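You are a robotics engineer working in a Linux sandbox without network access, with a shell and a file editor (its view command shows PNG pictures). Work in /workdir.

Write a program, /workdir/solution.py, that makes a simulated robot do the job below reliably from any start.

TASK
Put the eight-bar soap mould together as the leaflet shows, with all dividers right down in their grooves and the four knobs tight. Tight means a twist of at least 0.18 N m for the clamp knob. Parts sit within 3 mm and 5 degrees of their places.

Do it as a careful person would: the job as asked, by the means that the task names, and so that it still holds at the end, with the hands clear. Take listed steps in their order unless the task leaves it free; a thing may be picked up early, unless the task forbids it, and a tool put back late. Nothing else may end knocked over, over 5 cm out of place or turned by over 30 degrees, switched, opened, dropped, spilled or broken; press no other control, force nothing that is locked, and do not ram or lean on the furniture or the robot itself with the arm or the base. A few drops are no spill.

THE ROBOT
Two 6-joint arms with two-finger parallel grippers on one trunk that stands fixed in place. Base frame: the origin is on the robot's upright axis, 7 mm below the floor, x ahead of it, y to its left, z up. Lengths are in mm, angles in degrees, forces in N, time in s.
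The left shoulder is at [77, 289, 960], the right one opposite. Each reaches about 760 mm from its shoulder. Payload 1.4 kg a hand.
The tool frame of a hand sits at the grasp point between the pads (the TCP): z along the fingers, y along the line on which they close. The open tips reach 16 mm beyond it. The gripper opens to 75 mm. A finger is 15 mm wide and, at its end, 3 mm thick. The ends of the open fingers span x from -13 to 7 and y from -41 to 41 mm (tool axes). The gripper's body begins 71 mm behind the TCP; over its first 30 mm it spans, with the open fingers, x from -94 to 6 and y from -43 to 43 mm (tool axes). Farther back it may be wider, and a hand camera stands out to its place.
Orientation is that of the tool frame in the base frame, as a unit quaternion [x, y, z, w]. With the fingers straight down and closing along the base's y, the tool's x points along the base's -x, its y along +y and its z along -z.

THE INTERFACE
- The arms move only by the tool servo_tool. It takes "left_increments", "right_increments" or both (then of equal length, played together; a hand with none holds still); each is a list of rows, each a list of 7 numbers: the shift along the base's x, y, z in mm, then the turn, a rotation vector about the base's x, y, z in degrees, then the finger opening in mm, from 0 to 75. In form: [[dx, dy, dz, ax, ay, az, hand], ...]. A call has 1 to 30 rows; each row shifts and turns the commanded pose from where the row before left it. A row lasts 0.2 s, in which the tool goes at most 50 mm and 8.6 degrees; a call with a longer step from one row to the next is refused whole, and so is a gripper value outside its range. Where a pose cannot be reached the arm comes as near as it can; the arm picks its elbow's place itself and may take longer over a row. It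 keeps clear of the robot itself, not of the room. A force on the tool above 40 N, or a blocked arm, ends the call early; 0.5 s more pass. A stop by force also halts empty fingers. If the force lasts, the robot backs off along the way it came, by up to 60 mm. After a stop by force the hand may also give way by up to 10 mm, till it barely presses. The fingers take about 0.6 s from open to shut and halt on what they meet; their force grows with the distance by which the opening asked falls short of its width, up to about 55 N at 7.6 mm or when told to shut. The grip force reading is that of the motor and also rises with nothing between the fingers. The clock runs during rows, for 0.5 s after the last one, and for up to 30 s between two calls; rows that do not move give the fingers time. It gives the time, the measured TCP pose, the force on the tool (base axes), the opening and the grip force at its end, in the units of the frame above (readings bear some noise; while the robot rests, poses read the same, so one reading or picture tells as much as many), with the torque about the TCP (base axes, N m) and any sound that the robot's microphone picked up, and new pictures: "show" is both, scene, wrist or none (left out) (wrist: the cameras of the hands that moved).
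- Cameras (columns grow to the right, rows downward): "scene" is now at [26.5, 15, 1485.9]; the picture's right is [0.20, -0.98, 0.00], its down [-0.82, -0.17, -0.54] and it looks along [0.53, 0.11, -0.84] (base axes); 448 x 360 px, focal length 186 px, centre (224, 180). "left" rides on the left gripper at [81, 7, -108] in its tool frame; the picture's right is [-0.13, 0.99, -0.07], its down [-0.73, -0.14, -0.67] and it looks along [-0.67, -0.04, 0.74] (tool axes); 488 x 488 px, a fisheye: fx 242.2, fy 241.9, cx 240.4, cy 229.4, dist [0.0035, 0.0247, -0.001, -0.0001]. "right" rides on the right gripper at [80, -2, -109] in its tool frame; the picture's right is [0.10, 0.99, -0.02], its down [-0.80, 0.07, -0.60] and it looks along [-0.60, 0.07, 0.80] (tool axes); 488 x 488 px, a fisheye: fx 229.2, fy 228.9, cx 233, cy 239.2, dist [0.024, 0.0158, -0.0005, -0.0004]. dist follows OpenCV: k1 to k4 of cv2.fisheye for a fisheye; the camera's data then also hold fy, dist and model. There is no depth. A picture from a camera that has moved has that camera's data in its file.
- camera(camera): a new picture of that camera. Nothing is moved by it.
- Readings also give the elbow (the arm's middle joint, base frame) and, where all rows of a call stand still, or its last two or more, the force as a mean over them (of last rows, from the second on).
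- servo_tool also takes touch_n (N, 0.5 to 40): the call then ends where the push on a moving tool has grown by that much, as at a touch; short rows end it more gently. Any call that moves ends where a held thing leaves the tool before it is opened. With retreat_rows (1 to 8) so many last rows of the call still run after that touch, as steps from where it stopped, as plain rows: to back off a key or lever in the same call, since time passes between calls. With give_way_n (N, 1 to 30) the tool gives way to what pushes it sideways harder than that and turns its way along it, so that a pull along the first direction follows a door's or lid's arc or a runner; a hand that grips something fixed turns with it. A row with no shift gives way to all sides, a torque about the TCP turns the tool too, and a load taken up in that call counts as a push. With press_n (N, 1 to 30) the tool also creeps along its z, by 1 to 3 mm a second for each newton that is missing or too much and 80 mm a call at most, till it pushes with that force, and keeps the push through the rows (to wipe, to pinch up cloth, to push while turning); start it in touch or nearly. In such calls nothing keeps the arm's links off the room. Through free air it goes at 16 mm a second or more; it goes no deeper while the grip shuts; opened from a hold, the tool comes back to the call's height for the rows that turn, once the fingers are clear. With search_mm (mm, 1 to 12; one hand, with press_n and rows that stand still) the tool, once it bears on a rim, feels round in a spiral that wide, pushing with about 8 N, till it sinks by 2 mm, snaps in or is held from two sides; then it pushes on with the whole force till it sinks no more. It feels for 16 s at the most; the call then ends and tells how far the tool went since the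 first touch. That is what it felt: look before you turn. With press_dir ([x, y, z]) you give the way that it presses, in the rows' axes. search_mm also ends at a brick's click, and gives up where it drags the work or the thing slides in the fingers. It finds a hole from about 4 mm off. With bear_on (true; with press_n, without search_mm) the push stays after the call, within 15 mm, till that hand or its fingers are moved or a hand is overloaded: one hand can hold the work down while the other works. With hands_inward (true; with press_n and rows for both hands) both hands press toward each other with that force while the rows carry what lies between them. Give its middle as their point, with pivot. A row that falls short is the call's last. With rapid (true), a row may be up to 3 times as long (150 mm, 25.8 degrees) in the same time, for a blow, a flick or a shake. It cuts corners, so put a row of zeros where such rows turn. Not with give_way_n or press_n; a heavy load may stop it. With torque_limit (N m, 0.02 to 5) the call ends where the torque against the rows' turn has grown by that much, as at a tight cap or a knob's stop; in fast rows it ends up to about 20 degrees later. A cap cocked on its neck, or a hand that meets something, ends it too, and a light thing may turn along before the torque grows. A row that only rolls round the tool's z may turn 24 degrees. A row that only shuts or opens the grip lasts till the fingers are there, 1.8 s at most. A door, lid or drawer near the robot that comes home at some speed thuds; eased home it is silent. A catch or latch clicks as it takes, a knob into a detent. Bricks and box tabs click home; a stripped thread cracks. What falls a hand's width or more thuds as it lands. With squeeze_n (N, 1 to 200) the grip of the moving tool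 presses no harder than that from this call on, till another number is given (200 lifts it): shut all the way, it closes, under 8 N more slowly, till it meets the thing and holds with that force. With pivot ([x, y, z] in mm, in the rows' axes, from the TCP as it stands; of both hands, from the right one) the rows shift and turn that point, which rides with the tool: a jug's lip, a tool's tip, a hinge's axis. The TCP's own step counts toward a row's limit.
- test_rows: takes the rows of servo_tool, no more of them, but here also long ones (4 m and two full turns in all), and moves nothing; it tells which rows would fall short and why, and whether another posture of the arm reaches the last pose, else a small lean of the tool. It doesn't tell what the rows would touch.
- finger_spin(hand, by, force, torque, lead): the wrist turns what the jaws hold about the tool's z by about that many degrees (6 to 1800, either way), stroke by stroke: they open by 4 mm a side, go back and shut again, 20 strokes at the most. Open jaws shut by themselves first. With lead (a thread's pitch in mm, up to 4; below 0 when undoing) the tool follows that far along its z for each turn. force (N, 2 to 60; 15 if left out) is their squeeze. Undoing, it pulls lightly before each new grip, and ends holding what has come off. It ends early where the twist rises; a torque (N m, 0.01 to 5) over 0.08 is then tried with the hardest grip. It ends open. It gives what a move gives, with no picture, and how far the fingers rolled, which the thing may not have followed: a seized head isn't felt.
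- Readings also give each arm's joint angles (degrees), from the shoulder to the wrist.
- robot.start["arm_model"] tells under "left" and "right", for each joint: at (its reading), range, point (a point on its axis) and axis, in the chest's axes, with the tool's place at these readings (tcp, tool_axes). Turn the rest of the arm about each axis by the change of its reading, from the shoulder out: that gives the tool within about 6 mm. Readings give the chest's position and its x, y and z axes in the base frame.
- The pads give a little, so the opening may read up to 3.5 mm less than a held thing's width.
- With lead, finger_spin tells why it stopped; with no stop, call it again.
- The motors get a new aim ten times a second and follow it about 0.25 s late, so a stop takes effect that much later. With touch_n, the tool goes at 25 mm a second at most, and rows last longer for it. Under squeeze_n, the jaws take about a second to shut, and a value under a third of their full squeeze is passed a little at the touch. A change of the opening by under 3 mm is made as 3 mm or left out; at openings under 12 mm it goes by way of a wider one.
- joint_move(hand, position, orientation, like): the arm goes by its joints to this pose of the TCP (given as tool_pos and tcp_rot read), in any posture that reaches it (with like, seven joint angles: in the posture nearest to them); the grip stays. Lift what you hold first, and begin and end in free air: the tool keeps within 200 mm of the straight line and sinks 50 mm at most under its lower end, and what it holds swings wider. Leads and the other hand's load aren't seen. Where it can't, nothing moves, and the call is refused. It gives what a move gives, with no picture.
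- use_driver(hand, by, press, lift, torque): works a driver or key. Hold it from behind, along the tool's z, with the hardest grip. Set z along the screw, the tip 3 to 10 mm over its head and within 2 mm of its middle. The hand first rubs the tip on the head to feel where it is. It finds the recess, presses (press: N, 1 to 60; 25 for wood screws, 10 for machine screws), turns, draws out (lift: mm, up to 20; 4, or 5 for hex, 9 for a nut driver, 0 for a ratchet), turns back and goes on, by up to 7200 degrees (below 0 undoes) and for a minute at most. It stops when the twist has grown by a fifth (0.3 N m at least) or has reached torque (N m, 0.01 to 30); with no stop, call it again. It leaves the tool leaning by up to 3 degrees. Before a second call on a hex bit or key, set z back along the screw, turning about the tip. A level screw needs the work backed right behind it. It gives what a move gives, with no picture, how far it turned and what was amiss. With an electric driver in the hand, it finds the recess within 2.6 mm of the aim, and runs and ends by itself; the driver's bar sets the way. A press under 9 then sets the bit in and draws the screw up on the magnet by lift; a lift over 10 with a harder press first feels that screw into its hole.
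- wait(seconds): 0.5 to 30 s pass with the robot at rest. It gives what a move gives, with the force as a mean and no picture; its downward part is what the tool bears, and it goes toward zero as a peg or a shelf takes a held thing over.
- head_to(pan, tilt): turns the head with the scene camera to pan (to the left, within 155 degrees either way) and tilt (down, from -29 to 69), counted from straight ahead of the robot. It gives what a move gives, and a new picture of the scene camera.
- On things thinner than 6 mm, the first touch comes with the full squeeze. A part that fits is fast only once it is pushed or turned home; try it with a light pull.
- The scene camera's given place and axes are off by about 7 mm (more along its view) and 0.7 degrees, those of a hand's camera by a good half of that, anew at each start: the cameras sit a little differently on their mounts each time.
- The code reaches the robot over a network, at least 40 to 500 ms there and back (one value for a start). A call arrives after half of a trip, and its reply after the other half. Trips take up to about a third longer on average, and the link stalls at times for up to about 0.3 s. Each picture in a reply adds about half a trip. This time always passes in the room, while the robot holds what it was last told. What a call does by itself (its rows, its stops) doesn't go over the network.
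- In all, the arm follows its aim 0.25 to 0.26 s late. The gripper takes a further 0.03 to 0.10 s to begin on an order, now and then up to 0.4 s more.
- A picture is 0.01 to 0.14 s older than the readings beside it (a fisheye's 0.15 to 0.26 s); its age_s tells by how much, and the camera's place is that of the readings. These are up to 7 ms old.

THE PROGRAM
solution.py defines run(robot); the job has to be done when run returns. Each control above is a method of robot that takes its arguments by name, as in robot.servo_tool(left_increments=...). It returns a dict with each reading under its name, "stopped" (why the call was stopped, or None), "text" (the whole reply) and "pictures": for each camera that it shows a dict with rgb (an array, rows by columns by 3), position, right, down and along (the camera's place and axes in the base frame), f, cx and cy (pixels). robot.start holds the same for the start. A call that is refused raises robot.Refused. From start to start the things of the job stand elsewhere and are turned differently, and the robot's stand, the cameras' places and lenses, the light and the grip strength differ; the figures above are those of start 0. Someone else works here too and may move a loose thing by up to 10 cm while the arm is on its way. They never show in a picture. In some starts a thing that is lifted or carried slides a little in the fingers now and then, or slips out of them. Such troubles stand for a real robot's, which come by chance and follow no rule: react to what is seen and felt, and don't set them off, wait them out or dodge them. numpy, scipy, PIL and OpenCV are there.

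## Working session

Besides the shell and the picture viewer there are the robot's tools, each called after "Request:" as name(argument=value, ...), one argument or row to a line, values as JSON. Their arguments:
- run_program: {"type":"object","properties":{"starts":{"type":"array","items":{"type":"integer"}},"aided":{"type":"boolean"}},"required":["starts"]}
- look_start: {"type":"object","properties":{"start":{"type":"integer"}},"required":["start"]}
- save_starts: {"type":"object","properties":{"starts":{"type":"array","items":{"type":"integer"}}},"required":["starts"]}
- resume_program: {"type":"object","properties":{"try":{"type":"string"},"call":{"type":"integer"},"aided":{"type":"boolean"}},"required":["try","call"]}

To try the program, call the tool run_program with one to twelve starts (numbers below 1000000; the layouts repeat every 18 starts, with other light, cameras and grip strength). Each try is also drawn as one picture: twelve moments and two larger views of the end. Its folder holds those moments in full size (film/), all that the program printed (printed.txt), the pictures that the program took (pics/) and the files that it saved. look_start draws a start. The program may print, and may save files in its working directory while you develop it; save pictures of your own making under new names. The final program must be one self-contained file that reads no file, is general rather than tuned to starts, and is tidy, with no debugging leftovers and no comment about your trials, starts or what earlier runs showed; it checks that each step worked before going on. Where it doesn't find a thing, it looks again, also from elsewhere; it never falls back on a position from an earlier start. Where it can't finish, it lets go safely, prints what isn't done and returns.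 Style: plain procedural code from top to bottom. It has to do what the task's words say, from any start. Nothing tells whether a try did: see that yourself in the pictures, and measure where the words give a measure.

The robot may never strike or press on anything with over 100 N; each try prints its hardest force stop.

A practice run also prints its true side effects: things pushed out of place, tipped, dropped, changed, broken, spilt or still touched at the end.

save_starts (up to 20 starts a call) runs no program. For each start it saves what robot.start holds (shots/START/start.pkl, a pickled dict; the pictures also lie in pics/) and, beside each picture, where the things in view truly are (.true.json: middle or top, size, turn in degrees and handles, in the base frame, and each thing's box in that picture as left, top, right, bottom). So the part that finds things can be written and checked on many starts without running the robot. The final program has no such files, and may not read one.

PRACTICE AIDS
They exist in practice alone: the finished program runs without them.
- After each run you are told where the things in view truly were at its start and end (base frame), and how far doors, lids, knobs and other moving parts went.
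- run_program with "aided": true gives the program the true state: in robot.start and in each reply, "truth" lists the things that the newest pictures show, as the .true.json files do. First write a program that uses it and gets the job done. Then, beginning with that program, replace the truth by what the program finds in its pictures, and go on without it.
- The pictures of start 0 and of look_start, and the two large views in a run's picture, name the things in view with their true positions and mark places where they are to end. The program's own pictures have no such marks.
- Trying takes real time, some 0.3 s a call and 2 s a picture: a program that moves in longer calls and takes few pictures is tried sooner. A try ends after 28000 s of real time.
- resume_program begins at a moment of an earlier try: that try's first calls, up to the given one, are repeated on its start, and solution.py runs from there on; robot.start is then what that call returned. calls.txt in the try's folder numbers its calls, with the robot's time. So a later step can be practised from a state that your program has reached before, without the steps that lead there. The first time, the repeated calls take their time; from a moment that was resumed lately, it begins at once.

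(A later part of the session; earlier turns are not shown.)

```bash
cd /workdir && cat devh.py devtruth.py build.py ed.py && python build.py && wc -l solution.py
```

```text
# development harness, appended to the program by build.py
import pickle, time, sys, copy, traceback, zlib
np.set_printoptions(precision=1, suppress=True, linewidth=200)
LOG=[]; OUT=[]; TRUE=[]
_print=print
def print(*a):
    OUT.append('[%d %.0fs] '%(NCALL[0],ROBOT['reply']['t'] if 'reply' in ROBOT else 0)+' '.join(str(x) for x in a))
NCALL=[0]; TMAX=[2600]
def snapshot():
    return zlib.compress(pickle.dumps(dict(MEAN=MEAN,COV=COV,BODY=BODY,ARM=ARM,WHITE=WHITE,LAST_SEEN=LAST_SEEN,ROBOT={k:v for k,v in ROBOT.items() if k not in('robot','reply','views')})),1)
def restore(b):
    s=pickle.loads(zlib.decompress(b)); MEAN[:]=s['MEAN']; COV[:]=s['COV']; BODY.clear(); BODY.update(s['BODY']); ROBOT.update(s['ROBOT']); WHITE.update(s.get('WHITE',{})); LAST_SEEN.update(s.get('LAST_SEEN',{}))
    for h in HANDS: ARM[h].clear(); ARM[h].update(s['ARM'][h])
class Spy:
    def __init__(s,r): s.r=r; s.start=r.start; s.Refused=r.Refused; LOG.append(('start',{},r.start,None))
    def __getattr__(s,n):
        def f(**k):
            sn=snapshot() if n in('camera','head_to') else None
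            r=getattr(s.r,n)(**k); NCALL[0]+=1
            if r.get('stopped') or 'out of reach' in r['text'] or 'heard' in r['text'] or 'would meet' in r['text'] or n=='finger_spin': print('!!',n,[l for l in r['text'].split('\n') if not l.startswith(('left','right','chest','head','t:'))])
            LOG.append((n,k,r,sn))
            if 'torque_limit' in k:
                h='left' if 'left_increments' in k else 'right'; print('  stroke',len(k[h+'_increments']),r[h+'_wrist_torque'],r[h+'_force'],r[h+'_grip_width'])
            if r.get('t',0)>TMAX[0]: raise KeyboardInterrupt
            if n=='camera' and 'truth' in r: TRUE[:]=r['truth']
            return r
        return f
def traced(f):
    def g(*a,**k):
        print(f.__name__,*[x if isinstance(x,str) else '%.1f'%x for x in a if isinstance(x,(str,float,int))]); return f(*a,**k)
    return g
for _n in ('take','rest','seat_part','let_go','hand_over','tighten','draw_base','press_on','search_for','search_at','survey','inspect_load','set_down','recover','find_base_again','check_seated','feel_down','shut_on'):
    if _n in globals(): globals()[_n]=traced(globals()[_n])
_study=study
def study(view,*a,**k):
    r=_study(view,*a,**k); h=view['camera']; n=load_of(h) if h in HANDS else None
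    print('  look',h[0],' '.join('%s%s:%.2f/%d'%(m[:2],m[-1],*b) for m,b in view['backing'].items() if b[1]>60 or m==n),('held %s w%.1f'%(gap(np.eye(4),inv(place(n))@tool(h)@spin(1,np.pi)@spin(2,0 if (inv(place(n))@tool(h))[1,1]>0 else np.pi))/[1,1,1,DEG,DEG,DEG],ARM[h]['width']) if n else ''))
    return r
_misfit=misfit
def misfit(name,seat):
    r=_misfit(name,seat); s='  misfit %s %s %s'%(name,*r)
    if not OUT[-1].endswith(s): print(s)
    return r
_next=next_step
def next_step(name,*a):
    s=_next(name,*a); g=s.get('grip'); print('  plan',name,s['do'],s['hand'],'%.1f'%s['cost'],s.get('then',{}).get('do',''),'' if g is None else (g[:3,3],int(np.arccos(-g[2,2])/DEG))); return s
_recover=recover
def recover(t):
    if not isinstance(t,Trouble): print(''.join(traceback.format_exception(t)))
    return _recover(t)
_enrol=enrol
def enrol(views,name,kind,T):
    r=_enrol(views,name,kind,T); print('  enrol',name,'%.2f'%r,place(name)[:3,3],int(heading(place(name))/DEG),int(np.arccos(place(name)[2,2])/DEG)); return r
def from_truth(T):
    for t in T:
        k,P=tpose(t)
        if k=='leaflet': P=P@spin(2,-np.pi/2 if abs(P[0,0])>.7 else 0); P=P@spin(2,np.pi if P[0,1]<0 else 0); P=P@spin(0,-LEAFLET_LEAN)
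        if any(b['kind']==k and norm(b.get('first',place(n))[:3,3]-P[:3,3])<8 for n,b in BODY.items()): continue
        free=[n for n in NAMES[k] if n not in BODY]
        if free:
            add_thing(free[0],k,P,[.5,.5,.7,.03,.03,.4] if k=='base' else [.6,.6,1,.3,.2,.4]); BODY[free[0]]['first']=P
_run=globals().get('run')
def run(robot):
    t0=time.time()
    try: (globals().get('devrun') or _run)(Spy(robot))
    except BaseException: print(traceback.format_exc())
    finally:
        print('real %.0f cpu %.0f'%(time.time()-t0,time.process_time()))
        open('out.txt','w').write('\n'.join(OUT)+'\n'); pickle.dump(LOG,open('log.pkl','wb')); _print('\n'.join([l[:70] for l in OUT if 'Trouble' in l or 'Not done' in l][:8]+[l[-200:] for l in OUT if 'Traceback' in l][:1]+OUT[-1:]))
TKIND={'mould base':'base','grooved side':'side','end board':'end board','long divider':'long divider','cross divider':'cross divider','clamp bar':'bar','clamp knob':'knob','long parts board':'long tray','short parts board':'short tray','soap mould leaflet':'leaflet'}
def tpose(t):
    k=TKIND[t['name']]; z=t['centre'][2]
    if k=='base': z=t['foot_top_z'][0]+10*t['size'][0]/303
    if 'tray' in k: z=t['foot_top_z'][0]+4
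    return k,pose([*t['centre'][:2],z],(0,0,(t['yaw']-(90 if k in('end board','bar','long tray','short tray') else 0))*DEG))
import glob,sys
s='\n\n'.join(open(f).read().strip('\n')+'\n' for f in sorted(glob.glob('/workdir/src/*.py')))
if sys.argv[1:]!=['final']:
    s+='\n\n'+open('/workdir/devtruth.py').read()+open('/workdir/devh.py').read()+''.join(open(f).read() for f in sys.argv[1:])
open('/workdir/solution.py','w').write(s); compile(s,'solution.py','exec'); print(len(s.split('\n')),'lines')
import glob
def sub(f,a,b,n=1):
    f=glob.glob('/workdir/src/%s*'%f)[0] if len(f)==1 else f
    s=open(f).read(); assert s.count(a)>=1,(f,a); open(f,'w').write(s.replace(a,b,n))
def put(f,text):
    """replace (or append) top-level functions by name"""
    import re
    f=glob.glob('/workdir/src/%s*'%f)[0]; s=open(f).read().rstrip('\n')+'\n\n\n'; last=None
    for blk in text.strip('\n').split('\n\n\n'):
        m=re.match(r'def (\w+)\(',blk); k=s.find('\ndef %s('%m.group(1)) if m else -1
        if k>=0: e=s.find('\n\n\n',k+1); s=s[:k+1]+blk+s[e:]; last=k+1+len(blk)+3
        else:
            p=len(s) if last is None else last; s=s[:p]+blk+'\n\n\n'+s[p:]; last=p+len(blk)+3
    open(f,'w').write(s.rstrip('\n')+'\n')
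def drop(f,*names):
    f=glob.glob('/workdir/src/%s*'%f)[0]; s=open(f).read().rstrip('\n')+'\n\n\n'
    for n in names:
        k=s.index('\ndef %s('%n); e=s.find('\n\n\n',k+1); s=s[:k+1]+s[e+3:]
    open(f,'w').write(s.rstrip('\n')+'\n')
2383 lines
2382 solution.py
```

```bash
cd /workdir && cat src/c_belief.py src/d_vision.py
```

```text
# ---------------------------------------------------------------- what the robot believes
# One Kalman filter holds the errors of both arms and all cameras, the kit's scale and each thing's pose.
# A thing's pose counts from its parent: the room (None), a hand or the base.

ARM_DOUBTS = {"offset": [2.2 * DEG] * 6,  # of the joints' zeros
              "sag": np.array([0, 0.12, 0.12, 0.5, 0.5, 0.3]) * DEG,  # per N m of gravity
              "play": [0.12 * DEG] * 6,  # toward the way that the joint last went
              "wobble": np.array([0.05, 0.06, 0.07, 0.12, 0.12, 0.12]) * DEG,  # anew in each posture
              "stand": [3.0] * 3,
              "mount": [3.5] * 3 + [0.5 * DEG] * 3,
              "lens": [1.2, 1.2, 0.004]}
DOUBTS = {(hand, key): value for hand in HANDS for key, value in ARM_DOUBTS.items()}
DOUBTS.update({("scene", "mount"): [6, 6, 10] + [0.7 * DEG] * 3, ("scene", "lens"): [1, 1, 0.004], "scale": [0.05]})
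DOUBTS.update({name: [0.0] * 6 for names in NAMES.values() for name in names})
DOUBTS.update({("kept view", i): [0.0] * 6 for i in range(5)})
SLOT = {key: slice(end - len(value), end)
        for (key, value), end in zip(DOUBTS.items(), itertools.accumulate(map(len, DOUBTS.values())))}
COV = np.diag(np.concatenate(list(DOUBTS.values())) ** 2)
MEAN = np.zeros(len(COV))


def scale():
    return 1 + MEAN[SLOT["scale"]][0]


def half_size(name):
    return SHAPE[BODY[name]["kind"]]["half"] * scale()


def bench():
    """Height of the bench top."""
    return place("base")[2, 3] - half_size("base")[2]


def joint_lines(hand, frames):
    """A point on each joint's axis, and that axis."""
    shoulder, elbow, knuckle, wrist = frames[:4]
    root = np.broadcast_to(pose(ARM[hand]["root"]), shoulder.shape)
    carriers = ((root, 2), (shoulder, 1), (elbow, 1), (knuckle, 1), (wrist, 0), (wrist, 2))
    return (np.stack([T[..., :3, 3] for T, _ in carriers], -2), np.stack([T[..., :3, i] for T, i in carriers], -2))


def gravity_torque(hand, q):
    """Torque of the links' weight on each joint, in N m."""
    frames = arm_frames(hand, q)
    points, axes = joint_lines(hand, frames)
    middles = np.concatenate([(points[..., :-1, :] + points[..., 1:, :]) / 2,
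                              apply(frames[4], [(-44, 0, -100)])], -2)
    borne = np.triu(np.ones((6, 6))) * [0, 1.47, 1.0, 0.47, 0.4, 0.9]
    moment = borne @ middles - borne.sum(1)[:, None] * points
    return np.sum(np.cross(moment, -0.00981 * UP) * axes, -1)


def joint_error(hand, q, way):
    """By how much the joints truly stand beyond their readings, near q and after going that way."""
    offset, sag, play, wobble = (MEAN[SLOT[hand, key]] for key in ("offset", "sag", "play", "wobble"))
    return offset + sag * gravity_torque(hand, q) + play * way + wobble


def joints(hand):
    """The true joint angles."""
    return ARM[hand]["read"] + joint_error(hand, ARM[hand]["read"], ARM[hand]["way"])


def true_frames(hand, q=None):
    stand = pose(MEAN[SLOT[hand, "stand"]])
    return [stand @ frame for frame in arm_frames(hand, joints(hand) if q is None else q)]


def tool(hand, q=None):
    """Where the tool truly is at the true joint angles q, or now."""
    return true_frames(hand, q)[-1]


def reach(hand, T):
    """True joint angles that bring the tool to T, and the room left to the joints' limits."""
    q, room = inverse(hand, pose(-MEAN[SLOT[hand, "stand"]]) @ T)
    return q, np.minimum(room + 2 * DEG, joint_room(hand, q - MEAN[SLOT[hand, "offset"]]))


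def place(name):
    """Pose in the room of a thing, a hand or the room itself."""
    if name is None:
        return np.eye(4)
    if name in HANDS:
        return tool(name)
    step = MEAN[SLOT[name]]
    return place(BODY[name]["parent"]) @ BODY[name]["pose"] @ pose(step[:3], step[3:])


def place_slope(name):
    """How that pose moves with each number in the filter."""
    if name is None:
        return np.zeros((6, len(MEAN)))
    if name not in HANDS:
        slope = place_slope(BODY[name]["parent"])
        slope[:, SLOT[name]] = adjoint(place(name))
        return slope
    slope = place_slope(None)
    points, axes = joint_lines(name, true_frames(name))
    joints = np.c_[np.cross(points, axes), axes].T
    factors = dict(offset=1, wobble=1, play=ARM[name]["way"], sag=gravity_torque(name, ARM[name]["read"]))
    for key, factor in factors.items():
        slope[:, SLOT[name, key]] = joints * factor
    slope[:3, SLOT[name, "stand"]] = np.eye(3)
    return slope


def forget(name):
    COV[SLOT[name], :] = COV[:, SLOT[name]] = MEAN[SLOT[name]] = 0
    BODY.pop(name, None)


def add_thing(name, kind, T, doubt, anchor=None):
    """Take note of a thing at T, which is known to within doubt against anchor."""
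    forget(name)
    BODY[name] = dict(kind=kind, parent=anchor, pose=inv(place(anchor)) @ T)
    loosen(name, doubt)
    attach(name, None)


def loosen(name, doubt, frame=None):
    """Admit that a thing may have moved (mm and degrees) in the axes of frame, or in its own."""
    carry = np.eye(6) if frame is None else adjoint(inv(place(name)) @ frame)
    spread = carry * (np.array(doubt) * [1, 1, 1, DEG, DEG, DEG])
    COV[SLOT[name], SLOT[name]] += spread @ spread.T


def redefine(key, slope):
    """Let a slot of the filter stand for the error that has this slope."""
    change = np.eye(len(MEAN))
    change[SLOT[key]] = slope
    COV[:] = change @ COV @ change.T
    MEAN[SLOT[key]] = 0


def set_place(name, T, parent):
    """The thing is at T and rides on parent."""
    redefine(name, adjoint(inv(T)) @ (place_slope(name) - place_slope(parent)))
    BODY[name].update(parent=parent, pose=inv(place(parent)) @ T)


def attach(name, parent):
    set_place(name, place(name), parent)


def assume(name, T, parent, doubt):
    """Learn that a thing is at T, as seen from parent, to within doubt (mm and degrees; inf for not known)."""
    known = np.isfinite(doubt)
    now = place(name)
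    slope = (adjoint(inv(now)) @ (place_slope(name) - place_slope(parent)))[known]
    noise = (np.array(doubt) * [1, 1, 1, DEG, DEG, DEG])[known]
    gain = np.linalg.solve(slope @ COV @ slope.T + np.diag(noise ** 2), slope @ COV).T
    MEAN[:] += gain @ gap(np.eye(4), inv(now) @ T)[known]
    COV[:] -= gain @ slope @ COV


def note_joints(hand, q):
    """Follow an arm to new readings: its play changes sides, its wobble is renewed and old lessons fade a little."""
    arm, slot = ARM[hand], SLOT[hand, "wobble"]
    step = q - arm["read"]
    arm["way"] = np.clip(arm["way"] + step / (np.abs(MEAN[SLOT[hand, "play"]]) + 0.03 * DEG), -1, 1)
    arm["read"] = q
    for key in ("offset", "sag", "stand", "mount"):
        COV[SLOT[hand, key], SLOT[hand, key]] += np.diag(2e-5 * norm(step) * np.square(ARM_DOUBTS[key]))
    COV[SLOT["scale"], SLOT["scale"]] += 1e-7 * norm(step)
    keep = np.exp(-(norm(step) + min(10 * norm(step), 3 * DEG)) / (25 * DEG))
    MEAN[slot] *= keep
    COV[slot, :] *= keep
    COV[:, slot] *= keep
    COV[slot, slot] += np.diag((1 - keep ** 2) * ARM_DOUBTS["wobble"] ** 2)


def family(name):
    """A thing and all that rides on it."""
    return [other for other, body in BODY.items() if name in (other, body["parent"])]


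def arm_balls(hand, q=None, opening=None):
    """Middles and radii of the balls that fill a whole arm."""
    frames = true_frames(hand, q)
    middles, radii = hand_balls(ARM[hand]["width"] if opening is None else opening)
    limb, limb_radii = limb_balls(frames)
    return np.concatenate([apply(frames[-1], middles), limb], -2), np.r_[radii, limb_radii]
# ---------------------------------------------------------------- matching shapes to pictures

def picture_pose(picture):
    axes = np.c_[picture["right"], picture["down"], picture["along"]]
    return pose(picture["position"], Rotation.from_matrix(axes).as_rotvec())


def make_view(camera, picture):
    """A picture, its colour slopes and where the arms were as it was taken."""
    smooth = cv2.GaussianBlur(np.asarray(picture["rgb"], np.float32), (0, 0), 0.6)
    view = dict(camera=camera, picture=picture, smooth=smooth, slot=SLOT[camera, "mount"], backing={},
                slopes=[cv2.Scharr(smooth, cv2.CV_32F, *order) / 32 for order in ((1, 0), (0, 1))])
    if camera not in HANDS:
        view["given"] = picture_pose(picture)
    aim(view)
    free = np.zeros(smooth.shape[:2], np.uint8)
    free[3:-3, 3:-3] = 1
    for hand in HANDS:
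        middles, radii = arm_balls(hand)
        local = apply(inv(view["pose"]), middles)
        ahead = (local[:, 2] > 0.1 * norm(local)) & (norm(local) > radii + 25)
        local, radii = local[ahead], radii[ahead] * 1.25 + (1.5 if hand == camera else 8)
        sizes = picture["f"] * radii / np.sqrt(local[:, 2] * norm(local))
        for pixel, size in zip(project(view, local), sizes):
            cv2.circle(free, tuple(int(u) for u in pixel), int(size + 2), 0, -1)
    view["free"] = free > 0
    view["glare"] = cv2.dilate(np.float32(smooth[..., 1] > 251), np.ones((7, 7)))
    return view


def aim(view):
    """Bring the camera of a fresh or kept view up to date with the filter."""
    camera = view["camera"]
    given = view["given"] if "given" in view else tool(camera) @ ARM[camera]["mount"]
    error = MEAN[view["slot"]]
    view["pose"] = given @ pose(error[:3], error[3:])
    picture, lens = view["picture"], MEAN[SLOT[camera, "lens"]]
    view["centre"] = np.float32(lens[:2] + (picture["cx"], picture["cy"]))
    view["focal"] = np.float32((1 + lens[2]) * np.array([picture["f"], picture.get("fy", picture["f"])]))


def view_slope(view):
    slope = place_slope(None if "given" in view else view["camera"])
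    slope[:, view["slot"]] = adjoint(view["pose"])
    return slope


def keep(view, number):
    """Give a fresh view a slot in the filter, so that it stays of use when the arm has moved on."""
    redefine(("kept view", number), adjoint(inv(view["pose"])) @ view_slope(view))
    view.update(given=view["pose"], slot=SLOT["kept view", number])
    return view


def project(view, local):
    """Pixels of points that are given in the camera's axes."""
    x, y, z = local[..., 0], local[..., 1], local[..., 2]
    if view["picture"].get("model") == "fisheye":
        k1, k2, k3, k4 = map(float, view["picture"]["dist"])
        radius = np.sqrt(x * x + y * y) + 1e-6
        angle = np.arctan2(radius, z)
        square = angle * angle
        factor = angle * (1 + square * (k1 + square * (k2 + square * (k3 + square * k4)))) / radius
    else:
        factor = 1 / np.maximum(z, 1)
    return np.stack([x * factor, y * factor], -1) * view["focal"] + view["centre"]


def in_picture(view, points):
    """Pixels of points in the room, and which of them the picture shows past the arms."""
    local = apply(inv(view["pose"]), points)
    pixels = project(view, local)
    rows, columns = view["free"].shape
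    free = view["free"][pixels[..., 1].clip(0, rows - 1).astype(int), pixels[..., 0].clip(0, columns - 1).astype(int)]
    return pixels, free & (local[..., 2] > 0.5 * norm(local))


def hidden(eye, points, kind, T):
    """Which points a thing hides from eye."""
    back = inv(T)
    start = apply(back, [eye])[0] / scale()
    ray = apply(back, points) / scale() - start + 1e-9
    boxes = SHAPE[kind]["boxes"] + np.array([[0.15], [-0.15]])
    if kind == "base" or "tray" in kind:
        boxes[:, 1, 2] -= 3
    low, high = ((boxes[:, i, None] - start) / ray for i in (0, 1))
    enter, leave = np.minimum(low, high).max(-1), np.maximum(low, high).min(-1)
    return ((enter < leave) & (enter < 1) & (leave > 0)).any(0)


def layout(without=()):
    return {name: (body["kind"], place(name)) for name, body in BODY.items() if name not in without}


def seen_edges(view, kind, T, others):
    """The edge samples that a view should show of a thing at T: points and directions in its own axes."""
    edges, eye = SHAPE[kind]["edges"], view["pose"][:3, 3]
    sight = edges[:, :3] * scale() - apply(inv(T), [eye])
    across = np.cross(edges[:, 3:6], unit(sight))
    edges = np.c_[edges[:, :3] + unit(across) * edges[:, 6:], edges[:, 3:6]]
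    length = 4 * norm(across) * view["focal"][0] / norm(sight)
    sparse = (np.arange(len(edges)) * 0.618) % 1 < length / 3
    edges = edges[sparse & in_picture(view, apply(T, edges[:, :3] * scale()))[1]]
    for other in [(kind, T), *others]:
        if len(edges):
            edges = edges[~hidden(eye, apply(T, edges[:, :3] * scale()), *other)]
    return edges


def in_room(edges, T):
    return np.c_[apply(T, edges[:, :3] * scale()), edges[:, 3:] @ T[:3, :3].T]


def edge_pixels(view, edges):
    """For edge samples in the room: pixels, normals in the picture, and pixels along them per mm."""
    local = apply(inv(view["pose"]), edges[:, :3])
    pixels = project(view, local)
    slope = np.stack([(project(view, local + 0.05 * axis) - pixels) / 0.05 for axis in view["pose"][:3, :3]], -1)
    along = unit(np.einsum("nij,nj->ni", slope, edges[:, 3:]))
    normals = np.c_[-along[:, 1], along[:, 0]]
    return pixels, normals, np.einsum("ni,nij->nj", normals, slope)


def nearest_edges(view, pixels, normals, radius=3.5):
    """Distance along each normal to the nearest edge in the picture, and how clear that edge is."""
    steps = np.arange(-radius, radius + 0.01, 0.5)
    spots = np.float32(pixels[:, None] + steps[:, None] * normals[:, None])
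    gx, gy = (cv2.remap(slope, spots, None, cv2.INTER_CUBIC) for slope in view["slopes"])
    nx, ny = normals.T[:, :, None, None]
    across, along = norm(gx * nx + gy * ny), norm(gx * ny - gy * nx)
    peaks = ((across >= ndimage.maximum_filter1d(across, 3)) & (across > 0.4 * ndimage.maximum_filter1d(across, 9))
             & (across > 2.2 * along) & (across > 3.5))
    peaks[:, [0, -1]] = False
    k = np.argmin(np.where(peaks, np.abs(steps), 99), 1).clip(1, len(steps) - 2)
    i = np.arange(len(k))
    before, top, after = across[i, k - 1], across[i, k], across[i, k + 1]
    fine = np.clip(0.5 * (before - after) / (before - 2 * top + after - 1e-9), -0.5, 0.5)
    return steps[k] + 0.5 * fine, peaks[i, k] * top / (top + 10)


def backed(view, edges):
    """Which edge samples in the room lie on an edge in the picture."""
    if not len(edges):
        return np.zeros(0, bool)
    pixels, normals, slope = edge_pixels(view, edges)
    miss, clear = nearest_edges(view, pixels, normals)
    return (clear > 0) & (np.abs(miss) < 0.6 + 0.25 * norm(slope) + 0.8 * glare(view, pixels))


def edge_maps(view):
    """The picture's edges sorted into twelve directions, at full, half and quarter size."""
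    if "maps" not in view:
        gx, gy = view["slopes"]
        xx, yy, xy = (np.einsum("ijk,ijk->ij", a, b) for a, b in ((gx, gx), (gy, gy), (gx, gy)))
        angle, strength = np.arctan2(2 * xy, xx - yy) / 2, np.sqrt(np.hypot(xx - yy, 2 * xy))
        rows, columns = np.indices(angle.shape, np.float32)
        ridge = view["free"] & (strength > 3.5)
        for side in (-1, 1):
            ridge &= strength >= cv2.remap(strength, columns + side * np.cos(angle), rows + side * np.sin(angle),
                                           cv2.INTER_LINEAR)
        apart = np.abs((angle[ridge, None] * 12 / np.pi - np.arange(12) + 6) % 12 - 6)
        layers = np.zeros(angle.shape + (12,), np.float32)
        layers[ridge] = np.clip(1.7 - apart, 0, 1) * (strength / (strength + 12))[ridge, None]
        view["maps"] = []
        for _ in range(3):
            near = cv2.GaussianBlur(layers, (0, 0), 0.9)
            view["maps"].append(np.float16(3 * (near - cv2.blur(near, (11, 11)))))
            layers = 2 * cv2.pyrDown(layers)
    return view["maps"]


def best_step(sightings, middle, spread, tries):
    """The step about middle, drawn from spread (6 by n), that best lays edge samples on their views' edges."""
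    prepared, widest = [], 0
    for view, edges in sightings:
        edges = edges[RNG.permutation(len(edges))[:max(150, 450 // len(sightings))]]
        _, normals, slope = edge_pixels(view, edges)
        arms = edges[:, :3] - middle
        widest = max(widest, np.percentile(norm(np.c_[slope, np.cross(arms, slope)] @ spread), 80))
        layer = np.round(np.arctan2(normals[:, 1], normals[:, 0]) * 12 / np.pi).astype(int) % 12
        prepared.append((view, np.float32(arms), layer))

    def merit(draws, level):
        steps = draws @ spread.T
        turns = Rotation.from_rotvec(steps[:, 3:]).as_matrix()
        total = 0
        for view, arms, layer in prepared:
            back, chart = inv(view["pose"]), edge_maps(view)[level]
            local = (np.float32(back[:3, :3] @ turns).reshape(-1, 3) @ arms.T).reshape(len(steps), 3, -1)
            local += np.float32(apply(back, middle + steps[:, :3]))[..., None]
            pixels = (project(view, local.transpose(0, 2, 1)) / 2 ** level + 0.5).astype(np.int32)
            index = pixels[..., 1].clip(0, len(chart) - 1) * chart.shape[1] + pixels[..., 0].clip(0, chart.shape[1] - 1)
            total = total + chart.ravel()[index * 12 + layer].sum(1, dtype=np.float32)
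        return total / sum(len(arms) for _, arms, _ in prepared) - 0.002 * np.sum(draws ** 2, 1)

    levels = [2, 2, 1, 1, 1, 0, 0, 0, 0] if widest > 8 else [1, 1, 0, 0, 0, 0] if widest > 2.5 else [0, 0, 0, 0]
    size = spread.shape[1]
    draws = RNG.normal(size=(tries, size)) * np.linspace(0, 2, tries)[:, None] ** 0.5
    for age, level in enumerate(levels):
        best = draws[np.argsort(-merit(draws, level))[:20]]
        a, b, c = best[RNG.integers(0, 20, (3, tries // 3))]
        draws = a + (b - c) * RNG.uniform(0, 0.7, (len(a), 1)) + RNG.normal(size=a.shape) * 0.12 * 0.7 ** age
        draws += RNG.normal(size=a.shape) * (RNG.random(a.shape) < 0.06)
        draws = np.vstack([best, draws])
    return spread @ draws[0]


def relative_slope(view, name, middle):
    """How a thing moves against the camera, as a step about middle, with each number in the filter."""
    return adjoint(pose(-middle)) @ (place_slope(name) - view_slope(view))


def blur_of(view, slope, edges):
    """By how many pixels edge samples in the room may be off, given their slope."""
    pull = edge_pixels(view, edges)[2]
    rows = np.c_[pull, np.cross(edges[:, :3], pull)]
    return np.sqrt(np.percentile(np.sum(rows @ (slope @ COV @ slope.T) * rows, 1), 95))


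def snap(view, name, edges, tries):
    """Search widely for the edge samples that move with a thing, and shift the belief to the best place."""
    middle = edges[:, :3].mean(0)
    slope = relative_slope(view, name, middle)
    units = np.array([1, 1, 1, 100, 100, 100])
    doubt = slope @ COV @ slope.T + np.diag(1e-4 / units ** 2)
    sizes, ways = np.linalg.eigh(doubt * np.outer(units, units))
    step = best_step([(view, edges)], middle, ways * np.sqrt(sizes.clip(0)) / units[:, None], tries)
    wanted = inv(view["pose"]) @ nudge(pose(middle), step) @ pose(-middle) @ place(name)
    for _ in range(3):
        rest = pose(-middle) @ view["pose"] @ wanted @ inv(place(name)) @ pose(middle)
        MEAN[:] += COV @ slope.T @ np.linalg.solve(doubt, gap(np.eye(4), rest))
        aim(view)


def visible_things(view, names):
    """The edge samples in view of each of those things that shows at all."""
    things, found = layout(), {}
    for name in names:
        others = [thing for other, thing in things.items() if other != name]
        edges = seen_edges(view, *things[name], others)
        if len(edges) >= 12:
            found[name] = edges
    return found


def settle(view, things, prior):
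    """Shift the belief till the things' edge samples lie on the nearest edges; gives the new covariance."""
    rough = True
    for turn in range(7):
        terms, camera = [], view_slope(view)
        for name, local in things.items():
            T = place(name)
            edges = in_room(local, T)
            pixels, normals, pull = edge_pixels(view, edges)
            miss, clear = nearest_edges(view, pixels, normals)
            rows = np.c_[pull, np.cross(edges[:, :3], pull), np.sum(pull * (local[:, :3] @ T[:3, :3].T), 1),
                         normals, np.sum(normals * (pixels - view["centre"]), 1)]
            slope = np.vstack([place_slope(name) - camera, np.zeros((4, len(MEAN)))])
            slope[6, SLOT["scale"]] = 1
            slope[7:, SLOT[view["camera"], "lens"]] = np.eye(3)
            noise = np.hypot(0.8 + 1.6 * glare(view, pixels), 0.5 * norm(pull))
            terms.append((rows / noise[:, None], slope, miss / noise, clear))
        start = MEAN.copy()
        for width in (2.5, 1.5, 0.9) if rough else (0.6, 0.4):
            firmness, force = np.zeros_like(COV), np.zeros_like(MEAN)
            for rows, slope, miss, clear in terms:
                weight = clear / (1 + ((miss - rows @ (slope @ (MEAN - start))) / width) ** 2) ** 1.5
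                firmness += slope.T @ (rows.T * weight @ rows) @ slope
                force += slope.T @ (rows.T @ (weight * (miss + rows @ (slope @ (start - prior)))))
            after = np.linalg.solve(np.eye(len(MEAN)) + COV @ firmness, COV)
            MEAN[:] = prior + after @ force
        aim(view)
        if not rough:
            return (after + after.T) / 2
        rough = turn < 5 and max(np.abs(rows @ (slope @ (MEAN - start))).max() for rows, slope, _, _ in terms) > 0.7


def match(view, names, leader, least):
    """Fit things that move with leader to a view; the fit is kept if that share of their edges is backed."""
    prior, fits = MEAN.copy(), []
    for attempt in range(3):
        MEAN[:] = prior
        aim(view)
        things, blur = visible_things(view, names), 0.0
        if things:
            edges = np.vstack([in_room(local, place(name)) for name, local in things.items()])
            blur = blur_of(view, place_slope(leader) - view_slope(view), edges)
        if blur > 0.8:
            snap(view, leader, edges, 1200 if blur < 25 else 3600)
            things = visible_things(view, names)
        if things:
            after = settle(view, things, prior)
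            hits = {name: backed(view, in_room(local, place(name))) for name, local in things.items()}
            share = sum(hit.sum() for hit in hits.values()) / (sum(map(len, hits.values())) + 8)
            fits.append((share, MEAN.copy(), after, hits))
        if blur < 3 or (fits and fits[-1][0] > 0.75):
            break
    share, mean, after, hits = max(fits, key=lambda fit: fit[0], default=(0, prior, COV, {}))
    view["backing"].update({name: (hit.mean(), len(hit)) for name, hit in hits.items()})
    MEAN[:], COV[:] = (mean, after) if share >= least else (prior, COV)
    aim(view)
    return share >= least


def study(view, least=0.48):
    """Learn from a fresh view: first from the things whose places are well known, then from each of the others."""
    things = visible_things(view, [name for name in BODY if name not in FURNISHINGS])
    leaders = [name for name in BODY if BODY[name]["parent"] != "base" and set(family(name)) & set(things)]
    leaders.sort(key=lambda name: -sum(len(things.get(member, ())) for member in family(name)))
    standing = [name for name in leaders if BODY[name]["parent"] is None]
    edges = {name: np.vstack([in_room(things[member], place(member)) for member in family(name) if member in things])
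             for name in standing}
    slopes = {name: place_slope(name) for name in standing}
    groups = [[anchor] + [name for name in standing if name != anchor
                          and blur_of(view, slopes[name] - slopes[anchor], edges[name]) < 1.2]
              for anchor in standing[:3]]
    steady = max(groups, key=lambda group: sum(len(edges[name]) for name in group), default=[])
    if steady and not match(view, [member for name in steady for member in family(name)], steady[0], least):
        steady = []
    for name in leaders:
        if name not in steady and sum(len(things.get(member, ())) for member in family(name)) >= 20:
            match(view, family(name), name, least)
    return view


def glare(view, pixels):
    """Near 1 where overexposure spreads across edges."""
    return cv2.remap(view["glare"], np.float32(pixels)[None], None, cv2.INTER_LINEAR)[0]


def shows(view, name):
    """Whether a studied view bears out where a thing is, with all that rides on it."""
    backing = np.reshape([view["backing"][member] for member in family(name) if member in view["backing"]], (-1, 2))
    return backing[:, 0] @ backing[:, 1] > 0.5 * (backing[:, 1].sum() + 8)
```

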